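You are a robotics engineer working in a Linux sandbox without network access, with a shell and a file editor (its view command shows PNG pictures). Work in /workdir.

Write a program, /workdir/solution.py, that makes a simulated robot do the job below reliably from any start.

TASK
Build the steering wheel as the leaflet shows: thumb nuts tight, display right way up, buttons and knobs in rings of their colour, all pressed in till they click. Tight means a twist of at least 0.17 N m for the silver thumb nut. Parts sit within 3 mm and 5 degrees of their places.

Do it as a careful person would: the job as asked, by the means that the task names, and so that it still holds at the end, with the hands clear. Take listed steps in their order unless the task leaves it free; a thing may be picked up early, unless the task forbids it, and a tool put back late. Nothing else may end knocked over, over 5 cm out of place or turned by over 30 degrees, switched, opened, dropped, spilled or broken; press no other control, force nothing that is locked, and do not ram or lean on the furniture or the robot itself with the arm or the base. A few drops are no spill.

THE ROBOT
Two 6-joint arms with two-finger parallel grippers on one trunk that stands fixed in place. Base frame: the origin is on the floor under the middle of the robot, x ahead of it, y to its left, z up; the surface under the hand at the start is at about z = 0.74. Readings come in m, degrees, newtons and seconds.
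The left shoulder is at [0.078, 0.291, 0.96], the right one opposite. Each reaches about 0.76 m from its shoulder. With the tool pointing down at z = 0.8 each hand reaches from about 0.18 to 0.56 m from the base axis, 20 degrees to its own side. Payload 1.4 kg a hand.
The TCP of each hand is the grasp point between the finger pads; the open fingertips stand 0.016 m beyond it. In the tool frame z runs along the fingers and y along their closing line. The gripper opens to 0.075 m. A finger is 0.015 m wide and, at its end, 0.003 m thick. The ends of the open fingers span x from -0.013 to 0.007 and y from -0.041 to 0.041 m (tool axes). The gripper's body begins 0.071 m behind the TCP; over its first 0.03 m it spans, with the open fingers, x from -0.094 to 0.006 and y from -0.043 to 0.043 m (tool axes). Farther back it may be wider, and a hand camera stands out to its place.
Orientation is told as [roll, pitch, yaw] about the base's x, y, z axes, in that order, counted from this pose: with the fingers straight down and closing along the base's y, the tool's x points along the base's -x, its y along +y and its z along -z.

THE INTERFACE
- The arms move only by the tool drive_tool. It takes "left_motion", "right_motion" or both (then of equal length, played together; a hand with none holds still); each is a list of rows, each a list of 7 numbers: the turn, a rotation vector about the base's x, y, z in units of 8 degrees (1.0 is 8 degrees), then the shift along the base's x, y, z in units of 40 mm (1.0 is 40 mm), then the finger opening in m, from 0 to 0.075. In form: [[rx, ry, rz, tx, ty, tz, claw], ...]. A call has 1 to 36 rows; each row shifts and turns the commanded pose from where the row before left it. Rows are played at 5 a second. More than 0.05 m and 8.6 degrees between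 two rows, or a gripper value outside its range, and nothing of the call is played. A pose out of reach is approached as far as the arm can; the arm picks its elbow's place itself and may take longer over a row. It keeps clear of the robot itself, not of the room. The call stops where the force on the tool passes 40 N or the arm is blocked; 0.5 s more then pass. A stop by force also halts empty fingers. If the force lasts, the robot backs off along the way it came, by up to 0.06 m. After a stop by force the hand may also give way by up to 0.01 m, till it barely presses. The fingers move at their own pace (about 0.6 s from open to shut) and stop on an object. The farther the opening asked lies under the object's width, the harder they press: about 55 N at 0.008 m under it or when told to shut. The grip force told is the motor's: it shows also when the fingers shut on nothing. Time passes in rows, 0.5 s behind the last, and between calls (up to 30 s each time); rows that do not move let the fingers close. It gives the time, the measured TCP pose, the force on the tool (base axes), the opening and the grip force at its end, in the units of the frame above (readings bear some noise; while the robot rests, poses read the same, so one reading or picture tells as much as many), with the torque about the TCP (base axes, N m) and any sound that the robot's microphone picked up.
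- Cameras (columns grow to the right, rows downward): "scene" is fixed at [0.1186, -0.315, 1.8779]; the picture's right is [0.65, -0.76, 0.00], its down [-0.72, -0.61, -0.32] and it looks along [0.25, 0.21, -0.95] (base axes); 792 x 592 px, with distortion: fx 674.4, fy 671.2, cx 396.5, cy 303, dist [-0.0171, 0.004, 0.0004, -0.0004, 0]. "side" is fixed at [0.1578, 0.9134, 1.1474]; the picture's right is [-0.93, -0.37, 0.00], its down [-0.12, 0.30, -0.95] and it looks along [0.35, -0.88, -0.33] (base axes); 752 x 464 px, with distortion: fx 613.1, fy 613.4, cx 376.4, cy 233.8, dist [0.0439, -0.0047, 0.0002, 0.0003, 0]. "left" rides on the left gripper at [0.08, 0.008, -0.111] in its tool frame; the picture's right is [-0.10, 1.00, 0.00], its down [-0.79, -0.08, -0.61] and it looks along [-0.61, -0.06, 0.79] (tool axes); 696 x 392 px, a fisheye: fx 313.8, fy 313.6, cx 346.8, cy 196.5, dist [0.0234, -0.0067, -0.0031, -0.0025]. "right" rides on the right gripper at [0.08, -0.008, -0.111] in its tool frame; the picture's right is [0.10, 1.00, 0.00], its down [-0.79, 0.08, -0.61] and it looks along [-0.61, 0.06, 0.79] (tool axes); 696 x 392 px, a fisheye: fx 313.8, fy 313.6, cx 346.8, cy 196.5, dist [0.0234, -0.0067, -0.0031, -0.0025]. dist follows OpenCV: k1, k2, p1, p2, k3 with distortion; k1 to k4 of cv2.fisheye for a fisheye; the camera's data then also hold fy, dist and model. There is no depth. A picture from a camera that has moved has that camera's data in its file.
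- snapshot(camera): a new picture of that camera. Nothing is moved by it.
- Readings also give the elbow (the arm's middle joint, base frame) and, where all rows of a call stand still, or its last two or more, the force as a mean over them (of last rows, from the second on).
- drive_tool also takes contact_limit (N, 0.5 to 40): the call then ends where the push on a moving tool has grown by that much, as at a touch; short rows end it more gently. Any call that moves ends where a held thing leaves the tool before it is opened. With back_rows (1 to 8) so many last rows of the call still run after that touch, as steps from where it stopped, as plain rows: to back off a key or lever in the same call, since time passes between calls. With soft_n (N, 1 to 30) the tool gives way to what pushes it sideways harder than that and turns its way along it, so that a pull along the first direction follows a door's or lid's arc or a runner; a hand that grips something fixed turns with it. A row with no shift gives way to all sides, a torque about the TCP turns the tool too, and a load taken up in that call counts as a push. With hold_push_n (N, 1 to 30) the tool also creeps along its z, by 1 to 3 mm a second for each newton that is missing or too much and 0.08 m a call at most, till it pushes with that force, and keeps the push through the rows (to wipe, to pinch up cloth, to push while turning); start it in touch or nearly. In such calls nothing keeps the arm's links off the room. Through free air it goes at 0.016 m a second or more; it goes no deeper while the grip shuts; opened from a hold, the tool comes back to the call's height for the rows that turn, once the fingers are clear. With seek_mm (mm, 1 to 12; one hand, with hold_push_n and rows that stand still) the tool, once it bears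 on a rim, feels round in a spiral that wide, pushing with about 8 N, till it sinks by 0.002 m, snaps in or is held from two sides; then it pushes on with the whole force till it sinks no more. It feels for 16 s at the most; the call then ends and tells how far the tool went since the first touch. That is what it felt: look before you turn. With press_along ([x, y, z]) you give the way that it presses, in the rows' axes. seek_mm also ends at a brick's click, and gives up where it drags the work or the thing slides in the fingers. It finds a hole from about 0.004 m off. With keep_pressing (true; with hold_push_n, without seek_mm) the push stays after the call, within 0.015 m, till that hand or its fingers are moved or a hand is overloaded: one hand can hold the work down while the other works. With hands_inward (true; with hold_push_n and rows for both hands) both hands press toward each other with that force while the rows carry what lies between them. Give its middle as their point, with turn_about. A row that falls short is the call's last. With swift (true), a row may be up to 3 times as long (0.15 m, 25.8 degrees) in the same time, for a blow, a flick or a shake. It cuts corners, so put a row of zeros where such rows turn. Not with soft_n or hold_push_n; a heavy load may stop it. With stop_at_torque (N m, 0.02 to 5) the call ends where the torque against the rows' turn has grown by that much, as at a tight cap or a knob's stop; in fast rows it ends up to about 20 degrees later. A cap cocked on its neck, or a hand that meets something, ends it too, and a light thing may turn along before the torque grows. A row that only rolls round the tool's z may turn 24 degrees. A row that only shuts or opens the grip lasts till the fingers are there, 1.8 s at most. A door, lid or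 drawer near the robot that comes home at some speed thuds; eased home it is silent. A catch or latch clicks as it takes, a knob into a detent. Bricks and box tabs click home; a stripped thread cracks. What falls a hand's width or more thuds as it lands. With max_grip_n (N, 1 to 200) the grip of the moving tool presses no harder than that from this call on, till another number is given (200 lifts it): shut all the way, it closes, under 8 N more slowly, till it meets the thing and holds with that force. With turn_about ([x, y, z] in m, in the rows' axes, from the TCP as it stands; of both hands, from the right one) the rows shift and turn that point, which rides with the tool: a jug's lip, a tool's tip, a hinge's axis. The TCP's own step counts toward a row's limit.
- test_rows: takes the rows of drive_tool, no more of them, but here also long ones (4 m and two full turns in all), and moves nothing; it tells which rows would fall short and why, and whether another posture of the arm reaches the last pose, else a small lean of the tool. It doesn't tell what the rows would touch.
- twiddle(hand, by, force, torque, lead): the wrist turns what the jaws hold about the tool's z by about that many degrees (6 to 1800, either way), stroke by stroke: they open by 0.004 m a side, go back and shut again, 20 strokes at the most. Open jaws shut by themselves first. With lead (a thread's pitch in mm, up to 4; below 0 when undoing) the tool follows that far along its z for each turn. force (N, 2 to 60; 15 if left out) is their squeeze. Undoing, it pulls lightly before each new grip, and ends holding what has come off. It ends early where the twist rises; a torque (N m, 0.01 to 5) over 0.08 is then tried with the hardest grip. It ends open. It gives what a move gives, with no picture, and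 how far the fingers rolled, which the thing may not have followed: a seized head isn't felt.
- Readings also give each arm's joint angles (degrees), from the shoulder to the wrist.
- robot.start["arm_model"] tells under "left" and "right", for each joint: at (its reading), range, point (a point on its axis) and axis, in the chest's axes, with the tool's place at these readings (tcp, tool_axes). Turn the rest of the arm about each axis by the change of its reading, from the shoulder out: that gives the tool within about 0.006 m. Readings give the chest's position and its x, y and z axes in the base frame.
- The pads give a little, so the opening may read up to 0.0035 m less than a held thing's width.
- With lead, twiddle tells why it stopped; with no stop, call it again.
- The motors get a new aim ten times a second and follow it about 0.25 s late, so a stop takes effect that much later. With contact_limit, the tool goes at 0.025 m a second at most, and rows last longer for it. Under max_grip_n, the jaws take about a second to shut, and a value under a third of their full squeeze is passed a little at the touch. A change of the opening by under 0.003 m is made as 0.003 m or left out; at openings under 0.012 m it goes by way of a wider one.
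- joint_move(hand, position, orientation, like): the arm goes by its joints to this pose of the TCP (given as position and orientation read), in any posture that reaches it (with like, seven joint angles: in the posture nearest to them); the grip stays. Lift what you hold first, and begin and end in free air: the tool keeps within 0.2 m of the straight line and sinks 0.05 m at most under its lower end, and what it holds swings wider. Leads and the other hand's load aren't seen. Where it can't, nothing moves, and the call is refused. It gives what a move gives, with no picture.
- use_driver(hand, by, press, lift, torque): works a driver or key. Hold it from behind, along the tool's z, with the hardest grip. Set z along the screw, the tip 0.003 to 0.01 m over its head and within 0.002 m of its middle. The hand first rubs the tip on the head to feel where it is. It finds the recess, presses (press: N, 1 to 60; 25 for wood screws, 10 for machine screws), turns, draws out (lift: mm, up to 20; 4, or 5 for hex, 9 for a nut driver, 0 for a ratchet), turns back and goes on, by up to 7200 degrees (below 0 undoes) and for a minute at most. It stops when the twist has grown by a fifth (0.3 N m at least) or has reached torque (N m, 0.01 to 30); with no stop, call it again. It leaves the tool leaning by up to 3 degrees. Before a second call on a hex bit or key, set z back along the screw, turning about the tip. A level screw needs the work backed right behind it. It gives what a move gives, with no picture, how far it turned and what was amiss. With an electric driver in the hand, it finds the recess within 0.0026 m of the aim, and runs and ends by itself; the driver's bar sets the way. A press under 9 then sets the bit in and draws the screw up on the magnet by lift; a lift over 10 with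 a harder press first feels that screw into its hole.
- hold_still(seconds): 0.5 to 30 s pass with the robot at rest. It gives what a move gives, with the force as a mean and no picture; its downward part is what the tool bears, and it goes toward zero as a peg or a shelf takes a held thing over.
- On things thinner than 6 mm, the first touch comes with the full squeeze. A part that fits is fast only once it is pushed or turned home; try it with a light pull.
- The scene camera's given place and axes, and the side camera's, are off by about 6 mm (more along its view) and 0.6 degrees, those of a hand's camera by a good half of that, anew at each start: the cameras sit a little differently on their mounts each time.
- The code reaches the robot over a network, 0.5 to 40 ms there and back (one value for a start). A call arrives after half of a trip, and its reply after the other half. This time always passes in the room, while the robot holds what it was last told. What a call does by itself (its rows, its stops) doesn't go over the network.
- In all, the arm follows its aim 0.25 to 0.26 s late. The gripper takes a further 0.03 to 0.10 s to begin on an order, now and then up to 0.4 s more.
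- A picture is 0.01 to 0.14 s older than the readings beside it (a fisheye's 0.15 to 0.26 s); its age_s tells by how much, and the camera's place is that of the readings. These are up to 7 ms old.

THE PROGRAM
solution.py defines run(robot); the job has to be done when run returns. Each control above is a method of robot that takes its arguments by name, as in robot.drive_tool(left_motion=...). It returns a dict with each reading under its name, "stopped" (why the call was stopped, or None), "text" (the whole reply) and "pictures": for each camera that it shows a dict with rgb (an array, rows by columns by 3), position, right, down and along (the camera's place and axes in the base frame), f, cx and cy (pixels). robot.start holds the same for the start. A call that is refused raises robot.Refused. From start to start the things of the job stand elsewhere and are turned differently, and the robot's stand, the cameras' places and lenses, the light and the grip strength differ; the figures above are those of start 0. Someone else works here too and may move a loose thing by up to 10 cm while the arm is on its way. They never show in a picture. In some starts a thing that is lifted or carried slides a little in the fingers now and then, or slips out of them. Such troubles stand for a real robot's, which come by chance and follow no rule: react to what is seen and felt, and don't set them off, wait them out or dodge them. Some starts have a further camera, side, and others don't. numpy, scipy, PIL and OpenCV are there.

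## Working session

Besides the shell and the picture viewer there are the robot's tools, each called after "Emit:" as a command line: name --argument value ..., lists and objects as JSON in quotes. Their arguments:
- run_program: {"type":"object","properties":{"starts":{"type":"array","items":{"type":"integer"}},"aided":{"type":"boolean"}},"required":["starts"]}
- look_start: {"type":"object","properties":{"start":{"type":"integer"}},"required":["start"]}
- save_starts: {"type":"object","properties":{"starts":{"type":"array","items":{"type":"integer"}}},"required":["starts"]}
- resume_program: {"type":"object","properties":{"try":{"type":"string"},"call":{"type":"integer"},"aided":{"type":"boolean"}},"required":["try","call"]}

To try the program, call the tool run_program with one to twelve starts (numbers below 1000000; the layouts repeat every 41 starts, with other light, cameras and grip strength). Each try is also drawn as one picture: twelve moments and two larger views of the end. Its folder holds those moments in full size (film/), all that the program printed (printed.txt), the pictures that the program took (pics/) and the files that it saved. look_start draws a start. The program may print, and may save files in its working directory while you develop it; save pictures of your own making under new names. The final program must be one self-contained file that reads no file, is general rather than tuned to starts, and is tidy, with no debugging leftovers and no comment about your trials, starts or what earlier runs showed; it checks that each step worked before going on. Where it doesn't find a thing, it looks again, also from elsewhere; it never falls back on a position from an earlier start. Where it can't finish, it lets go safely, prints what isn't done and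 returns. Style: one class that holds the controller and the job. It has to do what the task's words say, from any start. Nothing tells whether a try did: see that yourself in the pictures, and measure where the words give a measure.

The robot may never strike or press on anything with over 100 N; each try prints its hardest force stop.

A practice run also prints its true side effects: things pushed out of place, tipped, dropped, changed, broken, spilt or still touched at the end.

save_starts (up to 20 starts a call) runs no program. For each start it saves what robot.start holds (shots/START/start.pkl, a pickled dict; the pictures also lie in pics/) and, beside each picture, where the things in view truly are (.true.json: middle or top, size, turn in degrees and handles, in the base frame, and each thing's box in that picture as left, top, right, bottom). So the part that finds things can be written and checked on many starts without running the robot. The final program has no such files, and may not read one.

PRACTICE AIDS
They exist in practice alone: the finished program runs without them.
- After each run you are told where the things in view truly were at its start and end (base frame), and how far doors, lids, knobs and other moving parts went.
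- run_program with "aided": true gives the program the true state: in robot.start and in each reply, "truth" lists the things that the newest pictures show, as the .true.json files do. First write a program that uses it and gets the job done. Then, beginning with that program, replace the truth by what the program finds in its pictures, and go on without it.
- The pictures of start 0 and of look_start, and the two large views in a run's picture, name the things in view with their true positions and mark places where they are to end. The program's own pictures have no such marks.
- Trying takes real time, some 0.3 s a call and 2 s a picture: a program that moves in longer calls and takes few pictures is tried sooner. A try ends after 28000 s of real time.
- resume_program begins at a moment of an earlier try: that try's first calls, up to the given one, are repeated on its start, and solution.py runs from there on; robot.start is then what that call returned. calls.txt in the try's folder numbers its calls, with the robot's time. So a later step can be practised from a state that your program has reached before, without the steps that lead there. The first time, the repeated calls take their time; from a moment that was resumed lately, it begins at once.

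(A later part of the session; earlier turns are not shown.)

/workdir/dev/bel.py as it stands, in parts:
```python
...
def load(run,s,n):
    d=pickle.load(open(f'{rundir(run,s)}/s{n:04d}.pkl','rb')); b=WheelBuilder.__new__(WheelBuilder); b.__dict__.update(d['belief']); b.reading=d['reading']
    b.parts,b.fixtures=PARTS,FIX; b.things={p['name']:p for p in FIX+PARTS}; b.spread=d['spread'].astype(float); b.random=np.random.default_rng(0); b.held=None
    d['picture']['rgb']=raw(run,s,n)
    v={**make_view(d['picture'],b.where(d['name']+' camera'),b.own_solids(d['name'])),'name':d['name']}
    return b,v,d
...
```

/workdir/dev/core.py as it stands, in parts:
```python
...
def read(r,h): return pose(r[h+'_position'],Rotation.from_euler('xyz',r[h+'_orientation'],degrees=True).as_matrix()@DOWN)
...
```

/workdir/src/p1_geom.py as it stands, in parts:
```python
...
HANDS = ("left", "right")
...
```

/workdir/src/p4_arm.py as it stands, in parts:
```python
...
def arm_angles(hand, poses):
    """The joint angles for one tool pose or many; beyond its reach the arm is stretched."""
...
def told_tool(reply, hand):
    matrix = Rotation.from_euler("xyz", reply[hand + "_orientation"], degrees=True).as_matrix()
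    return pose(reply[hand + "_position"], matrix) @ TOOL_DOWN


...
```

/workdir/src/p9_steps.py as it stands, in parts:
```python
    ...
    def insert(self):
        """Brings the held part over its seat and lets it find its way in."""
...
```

```bash
cd /workdir && sed -n 268,353p src/p7_core.py; echo -------; sed -n 1,45p src/p8_job.py; echo ------; sed -n 108,135p src/p5_parts.py; echo -----; cat dev/hook.py; cat dev/L
```

```text
        firm = sighting["information"] + inverse(spread_of(3, 3, 3, 30, 30, 30))
        self.accept({"rows": rows, "doubt": doubt, "information": firm, "step": np.zeros(6)})

    def look_at(self, hand, target, yaw=0.0, pitch=10.0, distance=0.2):
        """A view of a point from the hand's camera, taken as nearly from this way and distance as the arm can."""
        yaws, pitches, distances = combinations(range(-120, 121, 15), range(-20, 61, 10), distance * np.array([1, 1.2, 1.5, 2]))
        leans = tool_pose((0, 0, 0), heading(target - shoulder_of(hand)) + yaws, pitches)
        cameras = leans @ self.value[hand + " camera"]
        poses = pose(target - unit(cameras[:, :3, 2] - 0.25 * cameras[:, :3, 1]) * distances[:, None] - cameras[:, :3, 3]) @ leans
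        ease = self.ease(hand, shift(z=-0.02) @ poses, WIDE_OPEN, self.obstacles())
        cost = ((yaws - yaw) / 40) ** 2 + ((pitches - pitch) / 35) ** 2 + ((distances - distance) / 0.08) ** 2 + 100 * np.maximum(0.5 - ease, 0)
        self.opening[hand] = WIDE_OPEN
        if ease[cost.argmin()] > 0:
            self.travel(hand, poses[cost.argmin()])
        return self.snap(hand)

    def take_turn(self, hand):
        """Makes room for this hand and, the first time, learns its errors from several views of the work."""
        self.park(other(hand))
        if hand not in self.calibrated and "jig" in self.known:
            for yaw, pitch, distance in ((0, 0, 0.3), (45, 20, 0.24), (80, -10, 0.28), (0, 35, 0.22), (-45, 20, 0.24), (-80, -10, 0.26)):
                view = self.look_at(hand, carry(self.where("jig"), (0, -0.025, 0.03)), yaw, pitch, distance)
                self.observe(view, hand + " fingers", least=0.3, shape=finger_edges(self.reading[hand + "_grip_width"]))
                if self.observe(view, self.base()):
                    self.calibrated.add(hand)

    def distrust(self, hand):
        """Has this hand learn its errors anew."""
        self.calibrated.discard(hand)
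        self.loosen(hand + " offset", np.eye(6) * math.radians(0.7) ** 2)

    def views_of_the_bench(self):
        """Views that show the whole bench between them: from above with the arms aside, then from the hands."""
        for hand in HANDS:
            self.park(hand)
        yield self.snap("scene")
        for hand in HANDS:
            self.take_turn(hand)
            for angle, reach in ((30, 0.4), (0, 0.55), (-30, 0.5), (-45, 0.33), (-5, 0.3)):
                target = shoulder_of(hand) * (1, 1, 0) + carry(spin("z", angle * side_of(hand)), (reach, 0, TABLE))
                yield self.look_at(hand, target, 0, 0, 0.33)
                if angle == 0:
                    yield self.snap("scene")

    def search(self, items):
        """Looks all over the bench until these things are found."""
        self.known -= {item["name"] for item in items}
        for view in self.views_of_the_bench():
            self.spot(view, [item for item in items if item["name"] not in self.known])
            if view["name"] == "scene":
                bench = (seen_at(view, colours_of(view)["bench"], GRID) > 0.5).astype(np.uint8)
                self.bare |= cv2.morphologyEx(bench, cv2.MORPH_CLOSE, np.ones((25, 25))) > 0
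            if all(item["name"] in self.known for item in items):
                return
        for item in items:
            self.false_places[item["name"]].clear()

    def inspect(self, hand, part):
        """Looks closely at a part until two views agree on it, and at what is around it."""
        name, target = part["name"], self.centre(part)
        distance = 0.19 + np.linalg.norm(corners_of(part["shape"]), axis=1).max()
        polls = [[{"pose": self.where(name), "score": 0.15}]]
        self.known.discard(name)

        def votes(option):
            return [max((other["score"] for other in poll if alike(part, other["pose"], option["pose"])), default=0.0) for poll in polls]

        for yaw in (40, -40, 0, 80):
            view = self.look_at(hand, target, yaw, 10, distance)
            for item in self.fixtures[1:3] + [self.things[self.base()]]:
                if item["name"] in self.known and np.linalg.norm(self.centre(item) - target) < 0.2:
                    self.observe(view, item["name"], least=0.6)
            polls.append(self.candidates(view, part, (target, 0.13)))
            best = max(polls[-1], key=lambda option: sum(votes(option)) + option["score"] / 10, default={"score": 0.0})
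            if best["score"] > 0.4:
                if not (name in self.known and alike(part, best["pose"], self.where(name)) and self.observe(view, name)):
                    self.note(view, best)
                target = self.centre(part)
                if sum(vote > 0.4 for vote in votes(best)) > 1:
                    break
        if name not in self.known:
            self.false_places[name].append(target)
            raise Trouble(f"the {name} is not where it was")
        for item in self.parts:
            if item["name"] in self.known - {name, *self.seated} and np.linalg.norm(self.centre(item) - target) < 0.07:
                self.observe(view, item["name"], least=0.6)
-------

    # ------------------------------------------------------------ moving

    def told_for(self, hand, T):
        """What the arm reads when its tool truly is at T."""
        return arm_pose(hand, arm_angles(hand, T) - self.joint_error(hand))[0]

    def drive(self, hand, path, trust=0.0, **options):
        """Plays a row for each of these read poses. Trust says how far the reading at the end tells where the arm rests."""
        steps = np.array([step_between(A, B) for A, B in zip([self.aim[hand], *path], path)])
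        rows = np.column_stack([np.degrees(steps[:, 3:]) / 8, steps[:, :3] / 0.04, np.full(len(path), self.opening[hand])])
        self.parked.discard(hand)
        for first in range(0, len(rows), 36):
            self.take_reading(self.robot.drive_tool(**{hand + "_motion": rows[first:first + 36].tolist()}, **options))
            if self.reading["stopped"] or any("out of reach" in key for key in self.reading):
                trust = 1.0
                break
        self.aim[hand] = nudge(path[-1], trust * step_between(path[-1], told_tool(self.reading, hand)))
        if self.held and self.held["hand"] == hand and self.reading[hand + "_grip_width"] < 0.55 * self.held["width"]:
            name = self.held["part"]["name"]
            self.let_go(self.where(name))
            self.known.discard(name)
            raise Trouble(f"the {name} slipped out of the fingers")
        return self.reading

    def glide(self, hand, T, pace=0.12, trust=0.7, **options):
        """Goes straight to a true pose; pace is the share of a full row that each row may take."""
        step = step_between(self.aim[hand], self.told_for(hand, T))
        path = [nudge(self.aim[hand], share * step) for share in eased(row_length(step) / pace)]
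        return self.drive(hand, path + path[-1:], trust, **options)

    def sink(self, hand, T, pace=0.12, force=15):
        """Glides down to a true pose, but no farther than to a touch."""
        return self.glide(hand, T, pace, contact_limit=force)

    def obstacles(self, but=()):
        boxes = list(self.blocks)
        for name in sorted(self.known - set(but)):
            if self.carrier[name] is None:
                boxes += boxes_of(self.things[name]["shape"], self.where(name))
        return boxes

    def spikes(self):
        return carry(self.where("jig"), self.things["jig"]["spikes"]) if "jig" in self.known else np.zeros((1, 3))

------

def long_holds(width):
    return holds([((x, 0), yaw, width, abs(x)) for x in (0, -12, 12) for yaw in (0, 180)], [2.5])


def leaning_holds(width, height, overlap=4.5):
    """Pinches from the foot of a block's near side to its far upper edge, for a hand that leans to reach far."""
    roll, yaw, pitch, skew = combinations(range(4, 23, 2), (0, 180), range(24, 57, 4), (0, 4, 8))
    cos, sin = np.cos(np.radians(roll)), np.sin(np.radians(roll))
    foot = np.minimum((height * cos - width * sin - overlap) / cos, 2.5)
    near, far = np.maximum(foot, 0) * sin - width / 2 * cos, width / 2 * cos + height * sin
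    poses = spin("x", roll) @ shift(0, (near + far) / 2 * MM, (width / 2 * sin + foot * cos) * MM) @ touching(tool_pose((0, 0, 0), yaw, pitch))
    return {"poses": spin("z", skew * np.sign(poses[:, 0, 2])) @ poses, "widths": (far - near + skew / 8) * MM,
            "fault": 0.2 + (roll / 25) ** 2 + (pitch - 8) ** 2 / 8000 + skew / 100, "lying": np.zeros(len(roll), bool)}


def joined(*tables):
    return {key: np.concatenate([ways[key] for ways in tables]) for key in tables[0]}


def skin_of(item):
    """Points all over a small part; a long one is taken without its pins."""
    if is_round(item):
        corners = corners_of(item["shape"])
        return np.linspace(corners, corners * (1, 1, 0) + item["core"], 4).reshape(-1, 3)
    corners = item["shape"][0]["points"]
    section = corners[ConvexHull(corners[:, 1:]).vertices] * (0, 1, 1)
    section = np.concatenate([section, along_loop(section, 3 * MM)[0]])
-----
# ---- practice hooks
import pickle, time as _time, traceback
np.set_printoptions(precision=1, suppress=True, linewidth=220)
U6 = np.array([1e3, 1e3, 1e3, 57.3, 57.3, 57.3])
_W = WheelBuilder
_state = dict(calls=0, truth=None, time=0.0, fails={})
_log = open('log.txt', 'w')
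STATE, MAXFAIL, STOP_AFTER, PICS = None, 4, None, True
def say(*a): print(f"[{_state['calls']}]", *a, file=_log, flush=True)
NAMES = {'paddle bar': ('shift paddle bar', (0, -.4, 2)), 'spacer': ('wheel spacer', (0, -8, 7)), 'wheel plate': ('steering wheel plate', (0, 11, 2)), 'clamp plate': ('clamp plate', (0, -8, 4)), 'display': ('dash display', (0, 0, 4))}
for _c in BUTTONS: NAMES[_c + ' button'] = (_c + ' push button', (0, 0, .5))
for _c in KNOBS: NAMES[_c + ' knob'] = (_c + ' rotary knob', (0, 0, 3))
for _i in range(3): NAMES[f'thumb nut {_i + 1}'] = ('silver thumb nut', (0, 0, 6.3))
def show(T): return np.r_[T[:3, 3] * 1e3, heading(T[:3, 0]), math.degrees(math.acos(min(T[2, 2], 1)))]
def showtool(T): return np.r_[T[:3, 3] * 1e3, wrap(heading(T[:3, 1]) - 90), math.degrees(math.atan2(-T[2, 0], -T[2, 2])), math.degrees(math.asin(T[2, 1]))]
def true_of(b, name, T=None):
    if name not in NAMES or not _state['truth'] or name not in b.value: return ''
    T = b.where(name) if T is None else T
    n, c = NAMES[name]; P = carry(T, np.array(c) * MM); L = [t for t in _state['truth'] if t['name'] == n]
    if not L: return ''
    t = min(L, key=lambda t: np.linalg.norm(P - t['centre']))
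    return f"| true {(np.array(t['centre']) * 1e3).round().astype(int)} y{t['yaw']:.0f} t{t['tilt']} bel-true {(P - t['centre']) * 1e3} y{heading(T[:3, 0]):.0f} t{show(T)[4]:.0f}"
def _short(s):
    for a, c in (('the force on the tool changed by as much as was asked', 'TOUCH'), ("; the commanded pose now lies on the row's line, as far along as the tool got", ''), ('; the commanded pose is now the measured one', ''), ('stopped in ', ''), (' (right hand)', ''), (' (left hand)', '')): s = s.replace(a, c)
    return s
class _Spy:
    def __init__(s, robot): s._r = robot; s.start = robot.start; s.Refused = robot.Refused; _state['truth'] = robot.start.get('truth')
    def __getattr__(s, name):
        f = getattr(s._r, name)
        def call(**kw):
            try: r = f(**kw)
            finally: _state['calls'] += 1
            if r.get('truth'): _state['truth'] = r['truth']
            _state['time'] = r.get('time', _state['time'])
            extra = {k.replace('the left tool ', '').replace('the right tool ', '')[:24]: v for k, v in r.items() if 'joints allow' not in k and k not in ('taken', 'stops so far', 'text', 'pictures', 'truth', 'stopped', 'time', 'chest position', 'chest axes') and not k.startswith(('left_', 'right_', 'left joints', 'right joints', 'taken', 'stopped in'))}
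            if name == 'drive_tool':
                h = 'left' if 'left_motion' in kw else 'right'; o = {k: v for k, v in kw.items() if 'motion' not in k and k != 'press_along'}
                say(f"    d {h[0]} n{len(kw[h + '_motion'])} t{r['time']:.0f}", o or '', 'F', np.array(r.get(h + '_mean force', r[h + '_contact_force'])), 'tz', r[h + '_torque'][2], 'w%.1f g%.0f' % (r[h + '_grip_width'] * 1e3, r[h + '_gripper_force']), 'HEARD ' + str(extra.pop('heard')) if 'heard' in extra else '', _short(r.get('stopped') or ''), extra or '')
            return r
        return call
_init = _W.__init__
def _init2(self, robot): _init(self, _Spy(robot))
_W.__init__ = _init2
_KEYS = ('value', 'carrier', 'slot', 'angles', 'opening', 'told_mount', 'known', 'seated', 'blocks', 'false_places')
_snap = _W.snap
def _snap2(self, camera):
    v = _snap(self, camera); v['n'] = _state['calls']
    if PICS:
        v['draw'] = cv2.resize((255 * (v['picture']['rgb'] / 255.) ** .75).astype(np.uint8), None, fx=2, fy=2, interpolation=cv2.INTER_CUBIC)
        cv2.imwrite(f"o{v['n']:04d}.jpg", v['draw'][:, :, ::-1], [cv2.IMWRITE_JPEG_QUALITY, 80])
        pickle.dump(dict(picture={k: x for k, x in v['picture'].items() if k != 'rgb'}, name=camera, belief={k: getattr(self, k) for k in _KEYS}, spread=self.spread.astype(np.float32),
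                     reading={k: x for k, x in self.reading.items() if k not in ('pictures', 'text', 'truth')}, truth=_state['truth']), open(f"s{v['n']:04d}.pkl", 'wb'))
    return v
_W.snap = _snap2
def _dots(b, view, name, shape, T, good):
    if not PICS: return
    view['camera'] = b.where(view['name'] + ' camera')
    t = edge_table(view, shape or b.things[name]['shape'], T, b.screens(view, name), 3)
    if t is not None:
        ok = (t['weights'] * np.exp(-.5 * (t['offsets'] / .8) ** 2)).sum(1) > .2
        for p, o in zip(t['pixels'], ok): cv2.circle(view['draw'], tuple(np.round(((p + .5) * 2 - .5) * 8).astype(int)), 7, ((0, 255, 0) if good else (255, 255, 0)) if o else (255, 0, 255), -1, cv2.LINE_AA, 3)
        cv2.imwrite(f"o{view['n']:04d}.jpg", view['draw'][:, :, ::-1], [cv2.IMWRITE_JPEG_QUALITY, 80])
_observe = _W.observe
def _observe2(self, view, name, *a, **k):
    box, used = [], []; m, ac = self.measure, self.accept
    self.measure = lambda *a, **k: box.append(m(*a, **k)) or box[-1]
    self.accept = lambda f: (used.append(f), ac(f))
    try: good = _observe(self, view, name, *a, **k)
    finally: del self.measure, self.accept
    f = used[-1] if used else box[0]
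    _dots(self, view, name, k.get('shape'), self.where(name), good)
    held = self.held and self.held['part']['name'] == name
    say(f"   see {view['name'][0]} {name} {'ok' if good else 'NO'}{' WIDE' if f is not box[0] else ''}", '/'.join('%.2f' % x['merit'] for x in box), f"n{f['count']}", f['step'] * U6, 'sd', np.sqrt(np.diag(f['doubt'])) * U6, true_of(self, name))
    return good
_W.observe = _observe2
_note = _W.note
def _note2(self, view, s):
    _note(self, view, s); n = s['item']['name']; _dots(self, view, n, None, self.where(n), True)
    say(f"   spot {view['name'][0]} {n} {s['score']:.2f} p{s['paint']:.2f} e{s['share']:.2f} r{s['rest']}", show(self.where(n)).round().astype(int), true_of(self, n))
_W.note = _note2
def _trace(fn, text=None, after=None):
    f = getattr(_W, fn)
    def g(self, *a, **k):
        if text: say(' ', fn, text(self, *a, **k))
        try: r = f(self, *a, **k)
        except Trouble as e:
            if not hasattr(e, 'said'): e.said = 1; say('TROUBLE in', fn, e)
            raise
        if after: say(' ', fn, '->', after(self, r, *a, **k))
        return r
    setattr(_W, fn, g)
_trace('plan', after=lambda b, w, p, *a, **k: w and f"{w['hand']} cost {w['cost']:.2f} tool {showtool(b.resting(p) @ w['poses']).round().astype(int)} rel pitch {math.degrees(math.acos(-w['poses'][2, 2])):.0f} w{w['widths'] * 1e3:.1f} " + ('seat' if w['straight'] else 'relay' if 'lying' in w else 'ROUGH %.0f %.0f' % tuple(np.degrees(np.arcsin(w['poses'][[0, 2], 1])))))
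_trace('plan_load', after=lambda b, w, a: f"sq{b.held.get('square')} w{b.held['width'] * 1e3:.1f} " + ('seat' if w is None else f"place {show(w).round().astype(int)} tool {showtool(b.load_at(w)).round().astype(int)}"))
_trace('plan_drag', after=lambda b, r, p: f"{r[0]} tool {showtool(r[1]).round().astype(int)} move {r[2] * 1e3} from {show(b.resting(p)).round().astype(int)} to {show(r[3]).round().astype(int)}")
_trace('search', lambda b, items: [i['name'] for i in items][:4], lambda b, r, items: ['missing'] + [i['name'] for i in items if i['name'] not in b.known])
_trace('height_over_seat', after=lambda b, r: '%.1f' % (r * 1e3))
_trace('look_at_work', after=lambda b, r, h: (step_between(b.seat_of(b.held['part']), b.where(b.held['part']['name']))[:3] * 1e3, 'tilt %.1f' % show(b.where(b.held['part']['name']))[4]))
_trace('seen_at_seat', after=lambda b, r, h, p: (None if r is None else r * U6, true_of(b, p['name'], b.seat_of(p))))
_trace('plan_strokes', after=lambda b, r, p: (r[0], 'pitch %.0f' % showtool(r[1])[4], round(r[2]), round(r[3])))
for _fn in ('pick', 'locate', 'confirm', 'advance', 'approach', 'inspect', 'insert', 'seat', 'tighten', 'travel', 'drive'): _trace(_fn)
for _fn in ('recover', 'lay_down', 'release', 'press_home', 'drag', 'distrust'):
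    if hasattr(_W, _fn): _trace(_fn, lambda *a, **k: '')
_work = _W.work_on
def _work2(self, part, aside=False):
    n = part['name']
    if n in self.done: return True
    if STOP_AFTER and STOP_AFTER in self.done: raise Trouble('enough')
    if _state['fails'].get(n, 0) >= MAXFAIL:
        if part['kind'] == 'plate': raise Trouble('gave up on ' + n)
        say('GIVE UP', n); print('GIVE UP', n); self.done.append(n); return True
    d = {k: v for k, v in self.__dict__.items() if k not in ('robot', 'parts', 'fixtures', 'things') and not callable(v)}
    d['reading'] = {k: v for k, v in self.reading.items() if k not in ('pictures', 'truth')}; d['calls'] = _state['calls']
    if not self.held: pickle.dump(d, open(f"c{_state['calls']:04d}.pkl", 'wb'))
    say('====', n, 'aside' * aside, 't%.0f' % _state['time'])
    ok = _work(self, part, aside)
    if not ok: _state['fails'][n] = _state['fails'].get(n, 0) + 1
    return ok
_W.work_on = _work2
_hemmed = _W.is_hemmed_in
_W.is_hemmed_in = lambda self, part: not self.seated and _hemmed(self, part)
def restore(robot):
    import base64, zlib
    d = pickle.loads(zlib.decompress(base64.b64decode(STATE))); _state['calls'] = d.pop('calls')
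    b = WheelBuilder.__new__(WheelBuilder); b.__dict__.update(d); b.robot = _Spy(robot)
    b.fixtures, b.parts = make_fixtures(), make_parts(); b.things = {i['name']: i for i in b.fixtures + b.parts}; b.survey = lambda: None
    return b
def run(robot):
    try: (restore(robot) if STATE else WheelBuilder(robot)).run()
    except Exception: say(traceback.format_exc()); raise
    say('END t%.0f' % _state['time'])
#!/bin/bash
# L run start from to [width]: lines of a log
awk -v a=$3 -v b=$4 '{n=substr($1,2,length($1)-2)+0} n>=a && n<=b' /workdir/runs/*$1_start$2/log.txt | sed 's/  */ /g; s/\[ /[/g; s/ \]/]/g; s/np.float64//g; s/array//g' | cut -c1-${5:-190}
```

```bash
cd /workdir && cat dev/bel.py | head -30; ls runs | tail -14; cat > dev/j3.py <<'EOF'
import sys, glob, pickle, numpy as np
sys.path.insert(0,'/workdir')
import importlib.util
src=''.join(open(f).read() for f in sorted(glob.glob('/workdir/src/p*.py')))
exec(src)
np.set_printoptions(precision=1,suppress=True,linewidth=200)
for d in sorted(glob.glob('/workdir/runs/*%s_start*'%sys.argv[1])):
    rows=[]
    for f in sorted(glob.glob(d+'/s[0-9]*.pkl')):
        s=pickle.load(open(f,'rb')); r=s['reading']
        h=s['name']
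        if h not in HANDS: continue
        j=np.array(r[h+'_joint angles']); a=np.degrees(arm_angles(h,told_tool(r,h)))
        rows.append((int(f[-8:-4]),h,j,a))
    j3=np.array([x[2][3] for x in rows])
    print(d[-12:],len(rows),'min',j3.min(),'n<14',(j3<14).sum(),'n<25',(j3<25).sum(),'n<35',(j3<35).sum(),'n<45',(j3<45).sum(), 'flipped at',[x[0] for x in rows if x[2][3]<13.5][:12])
EOF
python dev/j3.py 021
```

```text
from core import *
import os,functools
PARTS=make_parts(); FIX=make_fixtures()
@functools.lru_cache(None)
def picmap(d):
    a=sorted(int(os.path.basename(f)[1:5]) for f in glob.glob(d+'/s[0-9]*.pkl'))
    b=sorted((int(os.path.basename(f).split('_')[0]),f) for f in glob.glob(d+'/pics/*.png') if not os.path.basename(f).startswith('000_'))
    return dict(zip(a,[f for _,f in b[len(b)-len(a):]]))
def rundir(run,s): return glob.glob(f'/workdir/runs/*{run}_start{s}')[0]
def raw(run,s,n): return cv2.imread(picmap(rundir(run,s))[n])[:,:,::-1].copy()
def load(run,s,n):
    d=pickle.load(open(f'{rundir(run,s)}/s{n:04d}.pkl','rb')); b=WheelBuilder.__new__(WheelBuilder); b.__dict__.update(d['belief']); b.reading=d['reading']
    b.parts,b.fixtures=PARTS,FIX; b.things={p['name']:p for p in FIX+PARTS}; b.spread=d['spread'].astype(float); b.random=np.random.default_rng(0); b.held=None
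    d['picture']['rgb']=raw(run,s,n)
    v={**make_view(d['picture'],b.where(d['name']+' camera'),b.own_solids(d['name'])),'name':d['name']}
    return b,v,d
def rect(v,T,x0,x1,y0,y1,k=3):
    X,Y=np.meshgrid(np.arange(x0,x1,1/k),np.arange(y1,y0,-1/k))
    P=carry(T,np.stack([X,Y,0*X],-1)*MM); px=to_pixels(v['picture'],carry(inverse(v['camera']),P))
    return cv2.remap(v['picture']['rgb'],px[...,0].astype(np.float32),px[...,1].astype(np.float32),cv2.INTER_CUBIC)
def grid(im,x0,x1,y0,y1,k=3,step=20):
    im=im.copy()
    for x in range(int(np.ceil(x0/step))*step,x1,step): cv2.line(im,(int((x-x0)*k),0),(int((x-x0)*k),8),(255,255,0)); cv2.putText(im,str(x),(int((x-x0)*k)-10,20),0,.35,(255,255,0))
    for y in range(int(np.ceil(y0/step))*step,y1,step): cv2.line(im,(0,int((y1-y)*k)),(8,int((y1-y)*k)),(255,255,0)); cv2.putText(im,str(y),(10,int((y1-y)*k)+4),0,.35,(255,255,0))
    return im
def save(ims,cols=3):
    h=max(i.shape[0] for i in ims); w=max(i.shape[1] for i in ims); ims=[np.pad(i,((0,h-i.shape[0]),(0,w-i.shape[1]),(0,0))) for i in ims]; cols=min(cols,len(ims))
    ims+=[0*ims[0]]*(-len(ims)%cols); cv2.imwrite('/workdir/v/a.png',np.vstack([np.hstack(ims[i:i+cols]) for i in range(0,len(ims),cols)])[:,:,::-1])
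def crop(im,x0,y0,x1,y1,z,g=.6): return cv2.resize((255*(im[y0:y1,x0:x1]/255.)**g).astype(np.uint8),None,fx=z,fy=z,interpolation=cv2.INTER_CUBIC)
020_start8
020_start9
021_start41
021_start42
021_start43
021_start44
021_start49
021_start50
021_start54
021_start65
021_start67
021_start68
021_start80
021_start81
/021_start41 309 min 32.5 n<14 0 n<25 0 n<35 2 n<45 29 flipped at []
/021_start42 73 min 40.0 n<14 0 n<25 0 n<35 0 n<45 3 flipped at []
/021_start43 420 min 14.7 n<14 0 n<25 10 n<35 37 n<45 108 flipped at []
/021_start44 396 min 1.1 n<14 16 n<25 16 n<35 18 n<45 34 flipped at [738, 740, 743, 745, 748, 750, 752, 760, 762, 764, 766, 768]
/021_start49 51 min 42.5 n<14 0 n<25 0 n<35 0 n<45 3 flipped at []
/021_start50 253 min 26.4 n<14 0 n<25 0 n<35 9 n<45 34 flipped at []
/021_start54 128 min 20.8 n<14 0 n<25 1 n<35 3 n<45 26 flipped at []
/021_start65 89 min 34.8 n<14 0 n<25 0 n<35 1 n<45 15 flipped at []
/021_start67 377 min 15.2 n<14 0 n<25 10 n<35 22 n<45 70 flipped at []
/021_start68 312 min 23.1 n<14 0 n<25 2 n<35 10 n<45 56 flipped at []
/021_start80 44 min 23.9 n<14 0 n<25 1 n<35 6 n<45 18 flipped at []
/021_start81 414 min 24.5 n<14 0 n<25 1 n<35 15 n<45 82 flipped at []
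```

```bash
cd /workdir && dev/L 021 44 700 770 230; grep -c "out of reach" runs/*021_start*/log.txt
```

```text
[700] see r orange button ok 1.00 n145 [-0.4 -0.3 -0. -0.2 0.3 0.1] sd [0.8 0.8 0.3 0.8 0.8 1.5] | true [557 -218 854] y-89 t3 bel-true [-16.5 -1.2 0.2] y43 t2
[700] see r wheel plate ok 0.88 n425 [0.1 0. -0.3 -0.2 -0.7 0.9] sd [3.5 3. 3.2 0.4 0.7 0.5] | true [498 -145 800] y-89 t0 bel-true [-17.5 -5.1 0.4] y-90 t0
[700] look_at_work -> (([-1.4, -5.4, 50.3]), 'tilt 2.5')
[701] d r n7 t1482 {'contact_limit': 15} F [-0.2 -0.1 0.8] tz -0.04 w16.4 g52 
[702] see r orange button ok 0.88 n145 [0.3 0.4 -0.1 0. 0. 0.1] sd [0.6 0.6 0.3 0.6 0.6 1.5] | true [558 -213 834] y-88 t1 bel-true [-16.5 -2.8 -0.6] y44 t1
[702] see r wheel plate ok 0.80/0.80 n436 [-1.8 -0.1 -1.7 0. 0.3 0.1] sd [1.9 1.6 1.7 0.2 0.4 0.3] | true [498 -145 800] y-89 t0 bel-true [-17.5 -5.2 0.4] y-90 t0
[702] look_at_work -> (([1.6, -0.7, 32.3]), 'tilt 0.9')
[703] d r n5 t1484 {'contact_limit': 15} F [0. -0.1 0.3] tz -0.05 w16.4 g50 
[704] see r orange button ok 0.88 n147 [-0. -0. -0. 0.1 0.1 0.1] sd [0.5 0.5 0.3 0.6 0.6 1.5] | true [556 -210 824] y-87 t1 bel-true [-15.6 -4.2 1.] y45 t0
[704] see r wheel plate ok 0.57/0.58 n448 [0.3 -1. 1. 0.1 -0.1 -0.] sd [1.5 1. 1.4 0.2 0.3 0.2] | true [498 -145 800] y-89 t0 bel-true [-17.5 -5.2 0.4] y-90 t0
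[704] look_at_work -> (([-1.2, 2. , 20.9]), 'tilt 0.6')
[705] d r n6 t1487 {'contact_limit': 15} F [0.6 0.2 1.4] tz 0.02 w16.4 g51 
[706] d r n9 t1489 {'contact_limit': 4} F [0.3 0. 0.5] tz 0.01 w16.2 g50 
[707] see r orange button ok 0.88 n54 [-0. 0.1 -0.2 0. -0. 0.1] sd [0.5 0.5 0.3 0.6 0.6 1.5] | true [559 -209 805] y-86 t1 bel-true [-15. -5.2 -0.7] y46 t2
[707] see r wheel plate NO 0.00 n0 [0. 0. 0. 0. 0. 0.] sd [3.6 3.1 3.5 0.4 0.8 0.6] | true [498 -145 800] y-89 t0 bel-true [-17.5 -5.2 0.4] y-90 t0
[707] look_at_work -> (([2.7, 1.1, 1.1]), 'tilt 1.5')
[707] height_over_seat -> 1.1
[708] d r n6 t1491 {'hold_push_n': 2} F [-2.1 -0.5 4.8] tz 0.05 w16.2 g51 
[708] release 
[709] d r n1 t1492 F [0.5 -0.1 1.1] tz 0.05 w27.3 g0 
[710] d r n6 t1494 F [0.1 -0.1 -1.2] tz 0.03 w27.3 g0 
[711] see r wheel plate ok 0.76/0.77 n391 [0.2 -0.4 0.8 -0.2 -0.1 0.] sd [2.8 2.1 2.7 0.3 0.6 0.4] | true [498 -145 800] y-89 t0 bel-true [-17.5 -5.2 0.4] y-90 t0
[711] seen_at_seat -> (([0.1, -0. , 0.8, 0.6, -0.6, 0.1]), '| true [560 -209 804] y-87 t0 bel-true [-18.7 -6.3 -0.8] y-90 t0')
[711] press_home 
[712] d r n12 t1497 F [-2.1 -0.4 -0.8] tz 0.0 w0.0 g36 
[713] see r wheel plate ok 0.94 n356 [1.5 0.9 -0.9 -0.4 -0.2 -0.] sd [3.3 3.3 3.1 0.4 0.7 0.5] | true [498 -145 800] y-89 t0 bel-true [-17.4 -5.1 0.3] y-90 t0
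[714] d r n7 t1499 {'contact_limit': 15} F [-0.9 -0.5 0.7] tz 0.02 w0.0 g36 
[715] see r wheel plate ok 0.97 n369 [1. 0.8 -1.4 0.1 -0.1 0.2] sd [1.6 1.5 1.5 0.2 0.3 0.3] | true [498 -145 800] y-89 t0 bel-true [-17.3 -5.1 0.3] y-90 t0
[716] d r n6 t1501 {'contact_limit': 15} F [3. 1.5 -0.9] tz 0.01 w0.0 g36 
[717] d r n8 t1503 {'contact_limit': 4} F [-2.6 -0.9 -0.6] tz 0.03 w0.0 g36 row 6: TOUCH 
[718] d r n6 t1505 {'hold_push_n': 18} F [-0.2 -0.4 13.4] tz -0.01 w0.0 g36 
[719] d r n6 t1506 {'hold_push_n': 30} F [-2.8 -0.8 25.9] tz 0.01 w0.0 g36 HEARD snap 
[720] d r n6 t1508 F [-3.7 -0.6 -0.6] tz 0.03 w0.0 g36 
[721] see r wheel plate ok 0.98 n368 [-0.9 -0.6 0.1 0. 0.2 0.] sd [2.8 2.1 2.5 0.3 0.6 0.4] | true [498 -145 800] y-89 t0 bel-true [-17.3 -5. 0.3] y-90 t0
[721] seen_at_seat -> (([0. , -0. , -0.1, -0.1, 0.1, 0.1]), '| true [560 -209 803] y-87 t0 bel-true [-18.4 -6.1 0.1] y-90 t0')
[721] ==== red button t1508
[721] plan -> right cost 2.10 tool [307 -211 762 -49 26 0] rel pitch 46 w18.0 seat
[722] d r n12 t1514 F [0.2 0. 0.4] tz -0.02 w75.0 g0 
[723] see r rack ok 0.98 n176 [-2.1 2.1 -0.8 0.4 0.3 0.3] sd [4. 2.5 2. 0.4 0.6 0.5] 
[723] see r wheel plate ok 0.82/0.83 n96 [0.1 -0.7 1.1 -0.2 -0.2 -0.1] sd [0.4 0.7 0.9 0.2 0.2 0.2] | true [498 -145 800] y-89 t0 bel-true [-17.3 -5.1 0.3] y-90 t0
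[723] spot r red button 0.86 p0.86 e1.00 r1 [311 -217 749 132 73] | true [329 -213 749] y-47 t73 bel-true [-18.1 -3.4 -0.3] y132 t73
[724] d r n16 t1518 F [1.1 0.4 0.3] tz 0.06 w75.0 g0 
[725] see r rack ok 0.97 n391 [1. -0.5 1.4 -0.2 -0.1 -0.6] sd [4. 2.5 2. 0.4 0.6 0.5] 
[725] see r wheel plate ok 0.88 n48 [0.1 -0.3 -0.9 -0. 0.2 -0.] sd [0.3 0.6 0.8 0.1 0.2 0.1] | true [498 -145 800] y-89 t0 bel-true [-17.3 -5.1 0.3] y-90 t0
[725] see r red button ok 0.95 n105 [-0.1 0. -0.1 -1.2 0.9 -0.3] sd [0.5 0.6 0.5 3.7 4.1 2.] | true [329 -213 749] y-47 t73 bel-true [-18.1 -3.2 -0.3] y137 t73
[725] see r white button ok 0.63/0.63 n85 [1.8 -0.7 -1. 0.8 -2.5 -21.9] sd [4.7 4. 3.7 3. 3.1 5.] | true [362 -263 749] y12 t90 bel-true [-24.9 -3.9 8.7] y-78 t108
[725] plan -> right cost 2.19 tool [306 -211 761 -48 27 0] rel pitch 46 w18.0 seat
[726] d r n8 t1524 F [1.2 -0.3 0.1] tz 0.02 w30.7 g0 
[727] see r red button ok 0.94 n94 [0.1 1. 0. 0.9 -1.7 -0.3] sd [3.1 2.4 1.8 2.7 3.1 1.5] | true [329 -213 749] y-47 t73 bel-true [-18.1 -3.3 -0.4] y131 t74
[728] d r n7 t1526 {'contact_limit': 15} F [-0.2 -0.5 0.8] tz 0.04 w30.7 g0 
[729] see r red button ok 0.90 n85 [-0.4 0.4 -0.4 0.3 -0.6 -0.4] sd [2. 1.6 1.3 2.2 2.4 1.2] | true [329 -213 749] y-47 t73 bel-true [-18.1 -3.3 -0.4] y128 t74
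[730] d r n5 t1527 {'contact_limit': 15} F [0.2 -0.7 0.3] tz 0.06 w30.7 g0 
[731] d r n6 t1529 {'contact_limit': 8} F [-0.2 -0.4 0.5] tz 0.02 w30.7 g0 
[732] d r n1 t1530 F [-0. -0.7 0.7] tz -0.04 w17.1 g51 
[733] d r n6 t1532 F [0.6 0.3 -0.8] tz 0.05 w17.1 g52 
[734] see r red button ok 0.85/0.88 n76 [-0.4 0.8 -1.6 5.7 4.8 0.1] sd [1.3 1.3 1.5 2.5 2.3 1.5] | true [330 -211 780] y-50 t75 bel-true [-17.2 -2.9 -0.5] y130 t67
[734] plan_load -> sqTrue w17.1 seat
[735] d r n16 t1536 F [-4.4 -1.3 2.2] tz 0.02 w17.1 g51 
[736] see r red button ok 0.87 n77 [-0. 0.4 0.1 2.9 -0. 0.1] sd [0.4 0.4 1.5 1.7 1.2 1.4] | true [526 -53 815] y-73 t11 bel-true [24.4 4. 44.4] y105 t7
[736] see r wheel plate NO 0.03/0.05 n226 [-4. 2.2 1.8 0.1 0.8 0.1] sd [2.8 3.1 3.1 0.4 0.7 0.5] | true [498 -145 800] y-89 t0 bel-true [-17.4 -5.1 0.3] y-90 t0
[736] look_at_work -> (([18.6, 3.2, 57.3]), 'tilt 6.9')
[737] d r n8 t1540 {'contact_limit': 15} F [-1.6 0. -2.1] tz -0.02 w17.1 g51 
[738] see r red button ok WIDE 0.78/0.95 n77 [0.2 -1.6 0.8 -5.8 -1.2 -0.] sd [1.1 3.9 4.2 8.9 3.3 2.9] | true [574 -45 870] y-78 t10 bel-true [-16.3 -4.9 -33.4] y102 t5
[738] see r wheel plate ok 0.75/0.71 n220 [-4. -0.3 -12.1 -0.3 2.2 -0.5] sd [2.7 3. 3.3 0.4 0.8 0.5] | true [498 -145 800] y-89 t0 bel-true [-16.7 -4.7 0.2] y-90 t0
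[738] look_at_work -> (([27.6, 3.3, 50.8]), 'tilt 6.5')
[739] d r n9 t1544 {'contact_limit': 15} F [-0.3 0. 0.1] tz 0.01 w16.9 g51 row 9: the arm was blocked 
[740] see r red button ok WIDE 0.85/0.94 n90 [-0.4 2.3 0.1 12.3 2.1 1.2] sd [1.2 4. 5.3 9. 3.6 3.5] | true [585 -42 904] y-77 t19 bel-true [-40.7 -6. -74.8] y105 t15
[740] see r wheel plate NO 0.03/0.04 n237 [-2.6 0.1 1.6 -0. 0.7 0.1] sd [1.3 1.4 1.7 0.3 0.4 0.3] | true [498 -145 800] y-89 t0 bel-true [-16.7 -4.7 0.2] y-90 t0
[740] look_at_work -> (([12. , 3.8, 27.2]), 'tilt 15.1')
[741] d r n36 t1552 {'contact_limit': 15} F [-2.4 0. -1.5] tz 0.01 w16.9 g51 row 33: TOUCH 
[742] d r n14 t1553 {'contact_limit': 4} F [2.4 0.4 0.7] tz 0.03 w16.9 g51 row 6: TOUCH 
[743] see r red button ok WIDE 0.80/0.92 n73 [0.1 0.9 -3.4 -5. -2.8 1.1] sd [1.2 3.9 5.8 8.9 3.4 3.9] | true [530 -52 822] y-75 t13 bel-true [13.5 6.6 8.4] y106 t4
[743] see r wheel plate NO 0.09/0.11 n224 [-1.1 5.3 3.2 0.5 0.2 -0.2] sd [3.2 3.5 3.8 0.5 0.9 0.6] | true [498 -145 800] y-89 t0 bel-true [-16.7 -4.7 0.2] y-90 t0
[743] look_at_work -> (([11.3, 6.2, 28.4]), 'tilt 3.9')
[743] height_over_seat -> 28.4
[744] d r n2 t1572 {'hold_push_n': 8, 'seek_mm': 4} F [-1.4 -2.1 4.3] tz 0.02 w16.9 g51 {'right hand out of reach,': 'row 2 (row 2: joint 3 at its end (1 is at the shoulder); short by 0.0 m and 0.0 degrees)', 'went since the first
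[745] see r red button ok 0.81/0.89 n64 [-0. -0. -0.2 0.1 -0.3 1.] sd [0.3 0.5 4.2 1.3 1.3 2.8] | true [530 -56 815] y-76 t12 bel-true [15.2 4. 11.6] y104 t7
[745] see r wheel plate NO 0.06/0.08 n241 [-2.4 1.9 2.5 0.1 0.6 -0.3] sd [3.2 3.7 3.9 0.5 0.9 0.6] | true [498 -145 800] y-89 t0 bel-true [-16.7 -4.7 0.2] y-90 t0
[745] look_at_work -> (([12.9, -0.4, 24.6]), 'tilt 6.9')
[745] height_over_seat -> 24.6
[746] d r n6 t1574 {'hold_push_n': 2} F [-1.7 -1. 3.] tz -0.01 w16.9 g51 
[747] d r n6 t1576 F [-2.7 0.5 -0.7] tz 0.03 w16.9 g51 
[748] see r red button ok 0.95 n64 [-0. 0.1 -0.2 0.1 -0.2 0.7] sd [0.4 0.5 4.2 1.3 1.3 2.8] | true [522 -60 818] y-77 t13 bel-true [26.8 6.8 13.1] y104 t6
[748] see r wheel plate NO 0.01/0.10 n257 [-0.5 1.3 6.7 0.3 -0. -0.1] sd [2.5 2.6 3.1 0.4 0.7 0.4] | true [498 -145 800] y-89 t0 bel-true [-16.7 -4.7 0.2] y-90 t0
[748] look_at_work -> (([16.5, -1.5, 29.1]), 'tilt 6.3')
[749] d r n9 t1579 {'contact_limit': 15} F [-0.2 -1. -0.2] tz 0.03 w16.9 g51 
[750] see r red button ok 0.96 n64 [-0. -0. -0.2 0.1 -0.2 0.6] sd [0.3 0.4 3.6 1.4 1.3 2.4] | true [519 -60 817] y-75 t19 bel-true [18.7 8. 11.] y106 t0
[750] see r wheel plate NO 0.14/0.16 n217 [-0. 5. 0.8 0.3 -0.3 0.4] sd [2.8 2.8 3.3 0.4 0.7 0.5] | true [498 -145 800] y-89 t0 bel-true [-16.7 -4.7 0.2] y-90 t0
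[750] look_at_work -> (([5.4, -0.4, 26.]), 'tilt 0.5')
[751] d r n4 t1580 {'contact_limit': 15} F [-0.1 -0.7 -0.6] tz 0.04 w16.9 g51 {'right hand out of reach,': 'row 1 (row 1: joint 3, 4 at its end (1 is at the shoulder); short by 0.004 m and 0.0 degrees)'}
[752] see r red button ok 0.97 n63 [0. -0. -0.1 0.1 -0.1 0.6] sd [0.3 0.4 3.3 1.4 1.3 2.1] | true [519 -59 817] y-75 t19 bel-true [18.7 7. 10.5] y106 t0
[752] see r wheel plate NO 0.15/0.15 n217 [-0.4 5.2 0.8 0.4 -0.1 0.2] sd [3. 2.8 3.6 0.4 0.8 0.5] | true [498 -145 800] y-89 t0 bel-true [-16.7 -4.7 0.2] y-90 t0
[752] look_at_work -> (([5.4, -0.3, 25.5]), 'tilt 0.5')
[752] distrust 
[752] TROUBLE in insert the seat of the red button does not show
[752] recover 
[753] d r n6 t1583 F [-0.3 -0.3 1.2] tz 0.04 w16.9 g51 
[753] plan_load -> sqTrue w17.1 place [364 72 749 -100 73] tool [363 62 762 77 44 2]
[753] lay_down 
[754] d r n29 t1593 F [-0.9 -0.5 -0.8] tz 0.02 w16.9 g51 row 29: the arm was blocked 
[754] TROUBLE in travel the arm was stopped on its way
[754] recover 
[755] d r n6 t1594 F [0.1 0.7 0.6] tz 0.01 w16.9 g50 
[755] plan_load -> sqTrue w17.1 place [364 72 749 -100 73] tool [363 62 762 77 44 2]
[755] lay_down 
[756] d r n10 t1600 F [-0.4 -0.9 -0.3] tz 0.0 w16.9 g52 row 10: the arm was blocked 
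[756] TROUBLE in travel the arm was stopped on its way
[756] recover 
[757] d r n6 t1602 F [-0.7 -0.1 -1.7] tz -0.01 w16.9 g51 
[757] plan_load -> sqTrue w17.1 place [364 72 749 -100 73] tool [363 62 762 77 44 2]
[757] lay_down 
[758] d r n9 t1607 F [-1.1 -1. -0.8] tz 0.02 w16.9 g51 row 9: the arm was blocked 
[758] TROUBLE in travel the arm was stopped on its way
[758] ==== green button t1607
[758] plan -> right cost 1.60 tool [196 -212 760 54 -29 0] rel pitch 102 w18.0 relay
[759] d r n12 t1611 F [-1.5 -0.2 -0.9] tz -0.03 w75.0 g0 HEARD thud {'right hand out of reach,': 'row 1 (row 1: joint 3, 4 at its end (1 is at the shoulder); short by 0.015 m and 3.0 degrees)'}
[760] see r right fingers ok 0.61/0.61 n321 [0. 0. 0. 0. -0. -0.] sd [0.1 0.1 0.2 0.1 0. 0.1] 
[760] see r wheel plate NO 0.00 n0 [0. 0. 0. 0. 0. 0.] sd [7.2 8. 6.4 1.1 1.2 1.1] | true [498 -145 800] y-89 t0 bel-true [-16.6 -4.7 0.2] y-90 t0
[761] d r n13 t1612 F [-0.7 -0.5 -0.6] tz 0.01 w75.0 g0 {'right hand out of reach,': 'row 1 (row 1: joint 3, 4 at its end (1 is at the shoulder); short by 0.015 m and 1.0 degrees)'}
[762] see r right fingers ok 0.61/0.61 n321 [0. 0. 0. 0. 0. -0.] sd [0.1 0.1 0.2 0.1 0. 0.1] 
[762] see r wheel plate NO 0.00 n0 [0. 0. 0. 0. 0. 0.] sd [7.2 8. 6.4 1.1 1.2 1.1] | true [498 -145 800] y-89 t0 bel-true [-16.6 -4.6 0.2] y-90 t0
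[763] d r n11 t1613 F [0. -0.8 -0.4] tz 0.04 w75.0 g0 {'right hand out of reach,': 'row 1 (row 1: joint 3, 4 at its end (1 is at the shoulder); short by 0.016 m and 3.0 degrees)'}
[764] see r right fingers ok 0.61/0.61 n321 [0. 0. 0. 0. 0. -0.] sd [0.1 0.1 0.1 0.1 0. 0.1] 
[764] see r wheel plate NO 0.00 n0 [0. 0. 0. 0. 0. 0.] sd [7.2 8. 6.4 1.1 1.2 1.1] | true [498 -145 800] y-89 t0 bel-true [-16.6 -4.6 0.2] y-90 t0
[765] d r n13 t1614 F [1.1 0.3 0.4] tz 0.03 w75.0 g0 {'right hand out of reach,': 'row 1 (row 1: joint 3, 4 at its end (1 is at the shoulder); short by 0.008 m and 2.0 degrees)'}
[766] see r right fingers ok 0.61/0.61 n321 [0. 0. 0. 0. 0. -0.] sd [0.1 0.1 0.1 0.1 0. 0.1] 
[766] see r wheel plate NO 0.00 n0 [0. 0. 0. 0. 0. 0.] sd [7.3 8.1 6.5 1.1 1.2 1.1] | true [498 -145 800] y-89 t0 bel-true [-16.6 -4.6 0.2] y-90 t0
[767] d r n19 t1616 F [-1.2 -0.3 -0.8] tz 0.05 w75.0 g0 {'right hand out of reach,': 'row 2 (row 2: joint 3, 4 at its end (1 is at the shoulder); short by 0.014 m and 7.0 degrees)'}
[768] see r right fingers ok 0.62/0.62 n321 [0. 0. 0. 0. -0. -0.] sd [0.1 0.1 0.1 0.1 0. 0.1] 
[768] see r wheel plate NO 0.00 n0 [0. 0. 0. 0. 0. 0.] sd [7.3 8.1 6.5 1.1 1.2 1.1] | true [498 -145 800] y-89 t0 bel-true [-16.6 -4.6 0.2] y-90 t0
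[769] d r n21 t1617 F [2.3 1.4 0.9] tz 0.01 w75.0 g0 {'right hand out of reach,': 'row 2 (row 2: joint 3, 4 at its end (1 is at the shoulder); short by 0.016 m and 7.0 degrees)'}
[770] see r right fingers ok 0.62/0.62 n321 [0. 0. 0. 0. -0. -0.] sd [0.1 0.1 0.1 0.1 0. 0.1] 
[770] see r wheel plate NO 0.00 n0 [0. 0. 0. 0. 0. 0.] sd [7.4 8.2 6.6 1.1 1.2 1.1] | true [498 -145 800] y-89 t0 bel-true [-16.6 -4.6 0.2] y-90 t0
runs/021_start41/log.txt:0
runs/021_start42/log.txt:0
runs/021_start43/log.txt:1
runs/021_start44/log.txt:11
runs/021_start49/log.txt:7
runs/021_start50/log.txt:0
runs/021_start54/log.txt:0
runs/021_start65/log.txt:0
runs/021_start67/log.txt:5
runs/021_start68/log.txt:1
runs/021_start80/log.txt:0
runs/021_start81/log.txt:2
```

```bash
cd /workdir && for s in 41 42 43 44 49 50 54 65 67 68 80 81; do echo "== $s"; grep -E "TROUBLE|GIVE|END" runs/*021_start$s/log.txt | sed 's/TROUBLE in //' | cut -c1-80 | tr '\n' ';' | cut -c1-1500; echo; done
```

```text
== 41
[622] pick the fingers met something beside the green button;[653] pick the fingers met something beside the green button;[704] insert the seat of the green button does not show;[733] pick the fingers met something beside the green button;[734] GIVE UP green button;[863] approach the right grip does not show under the fingers;[878] pick the fingers met something beside the right grip;[889] approach the right grip does not show under the fingers;[941] END t1953;

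== 42
[110] insert the paddle bar does not go in;[111] plan_load the paddle bar is held askew;[166] drive the paddle bar slipped out of the fingers;[177] approach the paddle bar does not show under the fingers;[186] approach the paddle bar does not show under the fingers;[188] END t353;

== 43
[116] insert the paddle bar does not go in;[117] plan_load the paddle bar is held askew;[173] insert the paddle bar does not go in;[174] plan_load the paddle bar is held askew;[230] insert the paddle bar does not go in;[231] plan_load the paddle bar is held askew;[768] advance the white button did not click;[847] advance the yellow button did not click;[952] advance the red button did not click;[983] pick the fingers met something beside the green button;[996] advance the white button did not click;[1008] advance the yellow button did not click;[1020] advance the red button did not click;[1080] advance the green button did not click;[1093] advance the white button did not click;[1105] advance the yellow button did not click;[1117] advance the red button did not click;[1130] advance the green button did not click;[1143] advance the white button did not click;[1165] advance the red button did not click;[1178] advance the green button did not click;[1179] GIVE UP white button;[1179] GIVE UP red button;[1179] GIVE UP green button;[1316] advance the display did not click;[1328] advance the display did not click;[1340] advance the display did not click;[1352] advance the display did not click;[1353] GIVE UP display;[1460] END t3081;

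== 44
[287] confirm the thumb nut 1 does not sit at its seat;[549] insert the seat of the white button does not show;[550] plan_load the white button is held askew;[752] insert the seat of the red button does not show;[754] travel the arm was stopped on its way;[756] travel the arm was stopped on its way;[758] travel the arm was stopped on its way;[777] travel the arm was stopped on its way;[862] inspect the red button is not where it was;[914] approach the wheel plate does not show under the fingers;[916] travel the arm was stopped on its way;[918] travel the arm was stopped on its way;[920] travel the arm was stopped on its way;[922] travel the arm was stopped on its way;[923] GIVE UP red button;[923] GIVE UP green button;[975] insert the purple knob does not go in;[1059] insert the purple knob does not go in;[1124] approach the display does not show under the fingers;[1139] travel the arm was stopped on its way;[1272] END t2593;

== 49
[101] confirm the paddle bar does not sit at its seat;[110] approach the paddle bar does not show under the fingers;[119] approach the paddle bar does not show under the fingers;[128] approach the paddle bar does not show under the fingers;[130] END t253;

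== 50
[21] plan_drag no hand reaches the left grip;[26] plan_drag no hand reaches the left grip;[31] plan_drag no hand reaches the left grip;[36] plan_drag no hand reaches the left grip;[45] inspect the right grip is not where it was;[446] insert the seat of the white button does not show;[475] pick the fingers met something beside the blue button;[514] advance the yellow button did not click;[592] advance the red button did not click;[706] insert the seat of the white button does not show;[735] pick the fingers met something beside the blue button;[747] advance the yellow button did not click;[816] END t1646;

== 54
[132] insert the paddle bar does not go in;[133] plan_load the paddle bar is held askew;[313] pick the fingers did not shut on the clamp plate;[344] approach the clamp plate does not show under the fingers;[353] approach the clamp plate does not show under the fingers;[355] travel the arm was stopped on its way;

== 65
[250] END t480;

== 67
[504] confirm the thumb nut 3 does not sit at its seat;[574] insert the thumb nut 3 does not go in;[631] insert the thumb nut 3 does not go in;[759] insert the seat of the white button does not show;[904] insert the seat of the blue button does not show;[942] insert the seat of the yellow button does not show;[1001] insert the seat of the orange button does not show;[1071] insert the seat of the red button does not show;[1128] advance the green button did not click;[1173] insert the seat of the white button does not show;[1269] END t2762;

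== 68
[132] pick the fingers did not shut on the clamp plate;[469] confirm the thumb nut 3 does not sit at its seat;[484] pick the fingers did not shut on the thumb nut 3;[497] pick the fingers did not shut on the thumb nut 3;[510] pick the fingers did not shut on the thumb nut 3;[511] GIVE UP thumb nut 3;[524] plan_load the white button is held askew;[525] plan_load the white button is held askew;[696] pick the fingers met something beside the red button;[739] plan_load the white button is held askew;[740] plan_load the white button is held askew;[762] pick the fingers met something beside the red button;[776] plan_load the white button is held askew;[777] plan_load the white button is held askew;[794] pick the fingers met something beside the red button;[809] plan_load the white button is held askew;[810] plan_load the white button is held askew;[826] pick the fingers met something beside the red button;[827] GIVE UP white button;[827] GIVE UP red button;[896] pick the fingers did not shut on the display;[1017] approach the right grip does not show under the fingers;[1030] approach the right grip does not show under the fingers;[1043] approach the right grip does not show under the fingers;[1050] approach the right grip does not show under the fingers;[1051] GIVE UP right grip;[1052] END t2158;

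== 80
[27] pick the fingers did not shut on the spacer;[36] inspect the spacer is not where it was;[98] inspect the spacer is not where it was;[113] inspect the spacer is not where it was;[115] END t220;

== 81
[27] pick the fingers did not shut on the left grip;[36] approach the left grip does not show under the fingers;[47] approach the left grip does not show under the fingers;[49] travel the arm was stopped on its way;[82] pick the fingers did not shut on the right grip;[146] travel the arm was stopped on its way;[148] travel the arm was stopped on its way;[223] pick the fingers did not shut on the clamp plate;[277] approach the thumb nut 1 does not show under the fingers;[311] approach the wheel plate does not show under the fingers;[362] insert the thumb nut 3 does not go in;[608] tighten the thumb nut 2 is not tight;[847] tighten the thumb nut 2 is not tight;[850] approach the wheel plate does not show under the fingers;[851] GIVE UP thumb nut 2;[914] insert the seat of the white button does not show;[952] approach the wheel plate does not show under the fingers;[954] travel the arm was stopped on its way;[956] travel the arm was stopped on its way;[1000] approach the wheel plate does not show under the fingers;[1104] advance the white button did not click;[1145] approach the wheel plate does not show under the fingers;[1198] insert the orange button does not go in;[1207] approach the wheel plate does not show under the fingers;[1210] approach the wheel plate does not show under the fingers;[1222] advance the yellow button did not click;[1262] advance the orange button did not click;[1274] advance the red button did not click;[1286] advance the white button did not click;[129
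```

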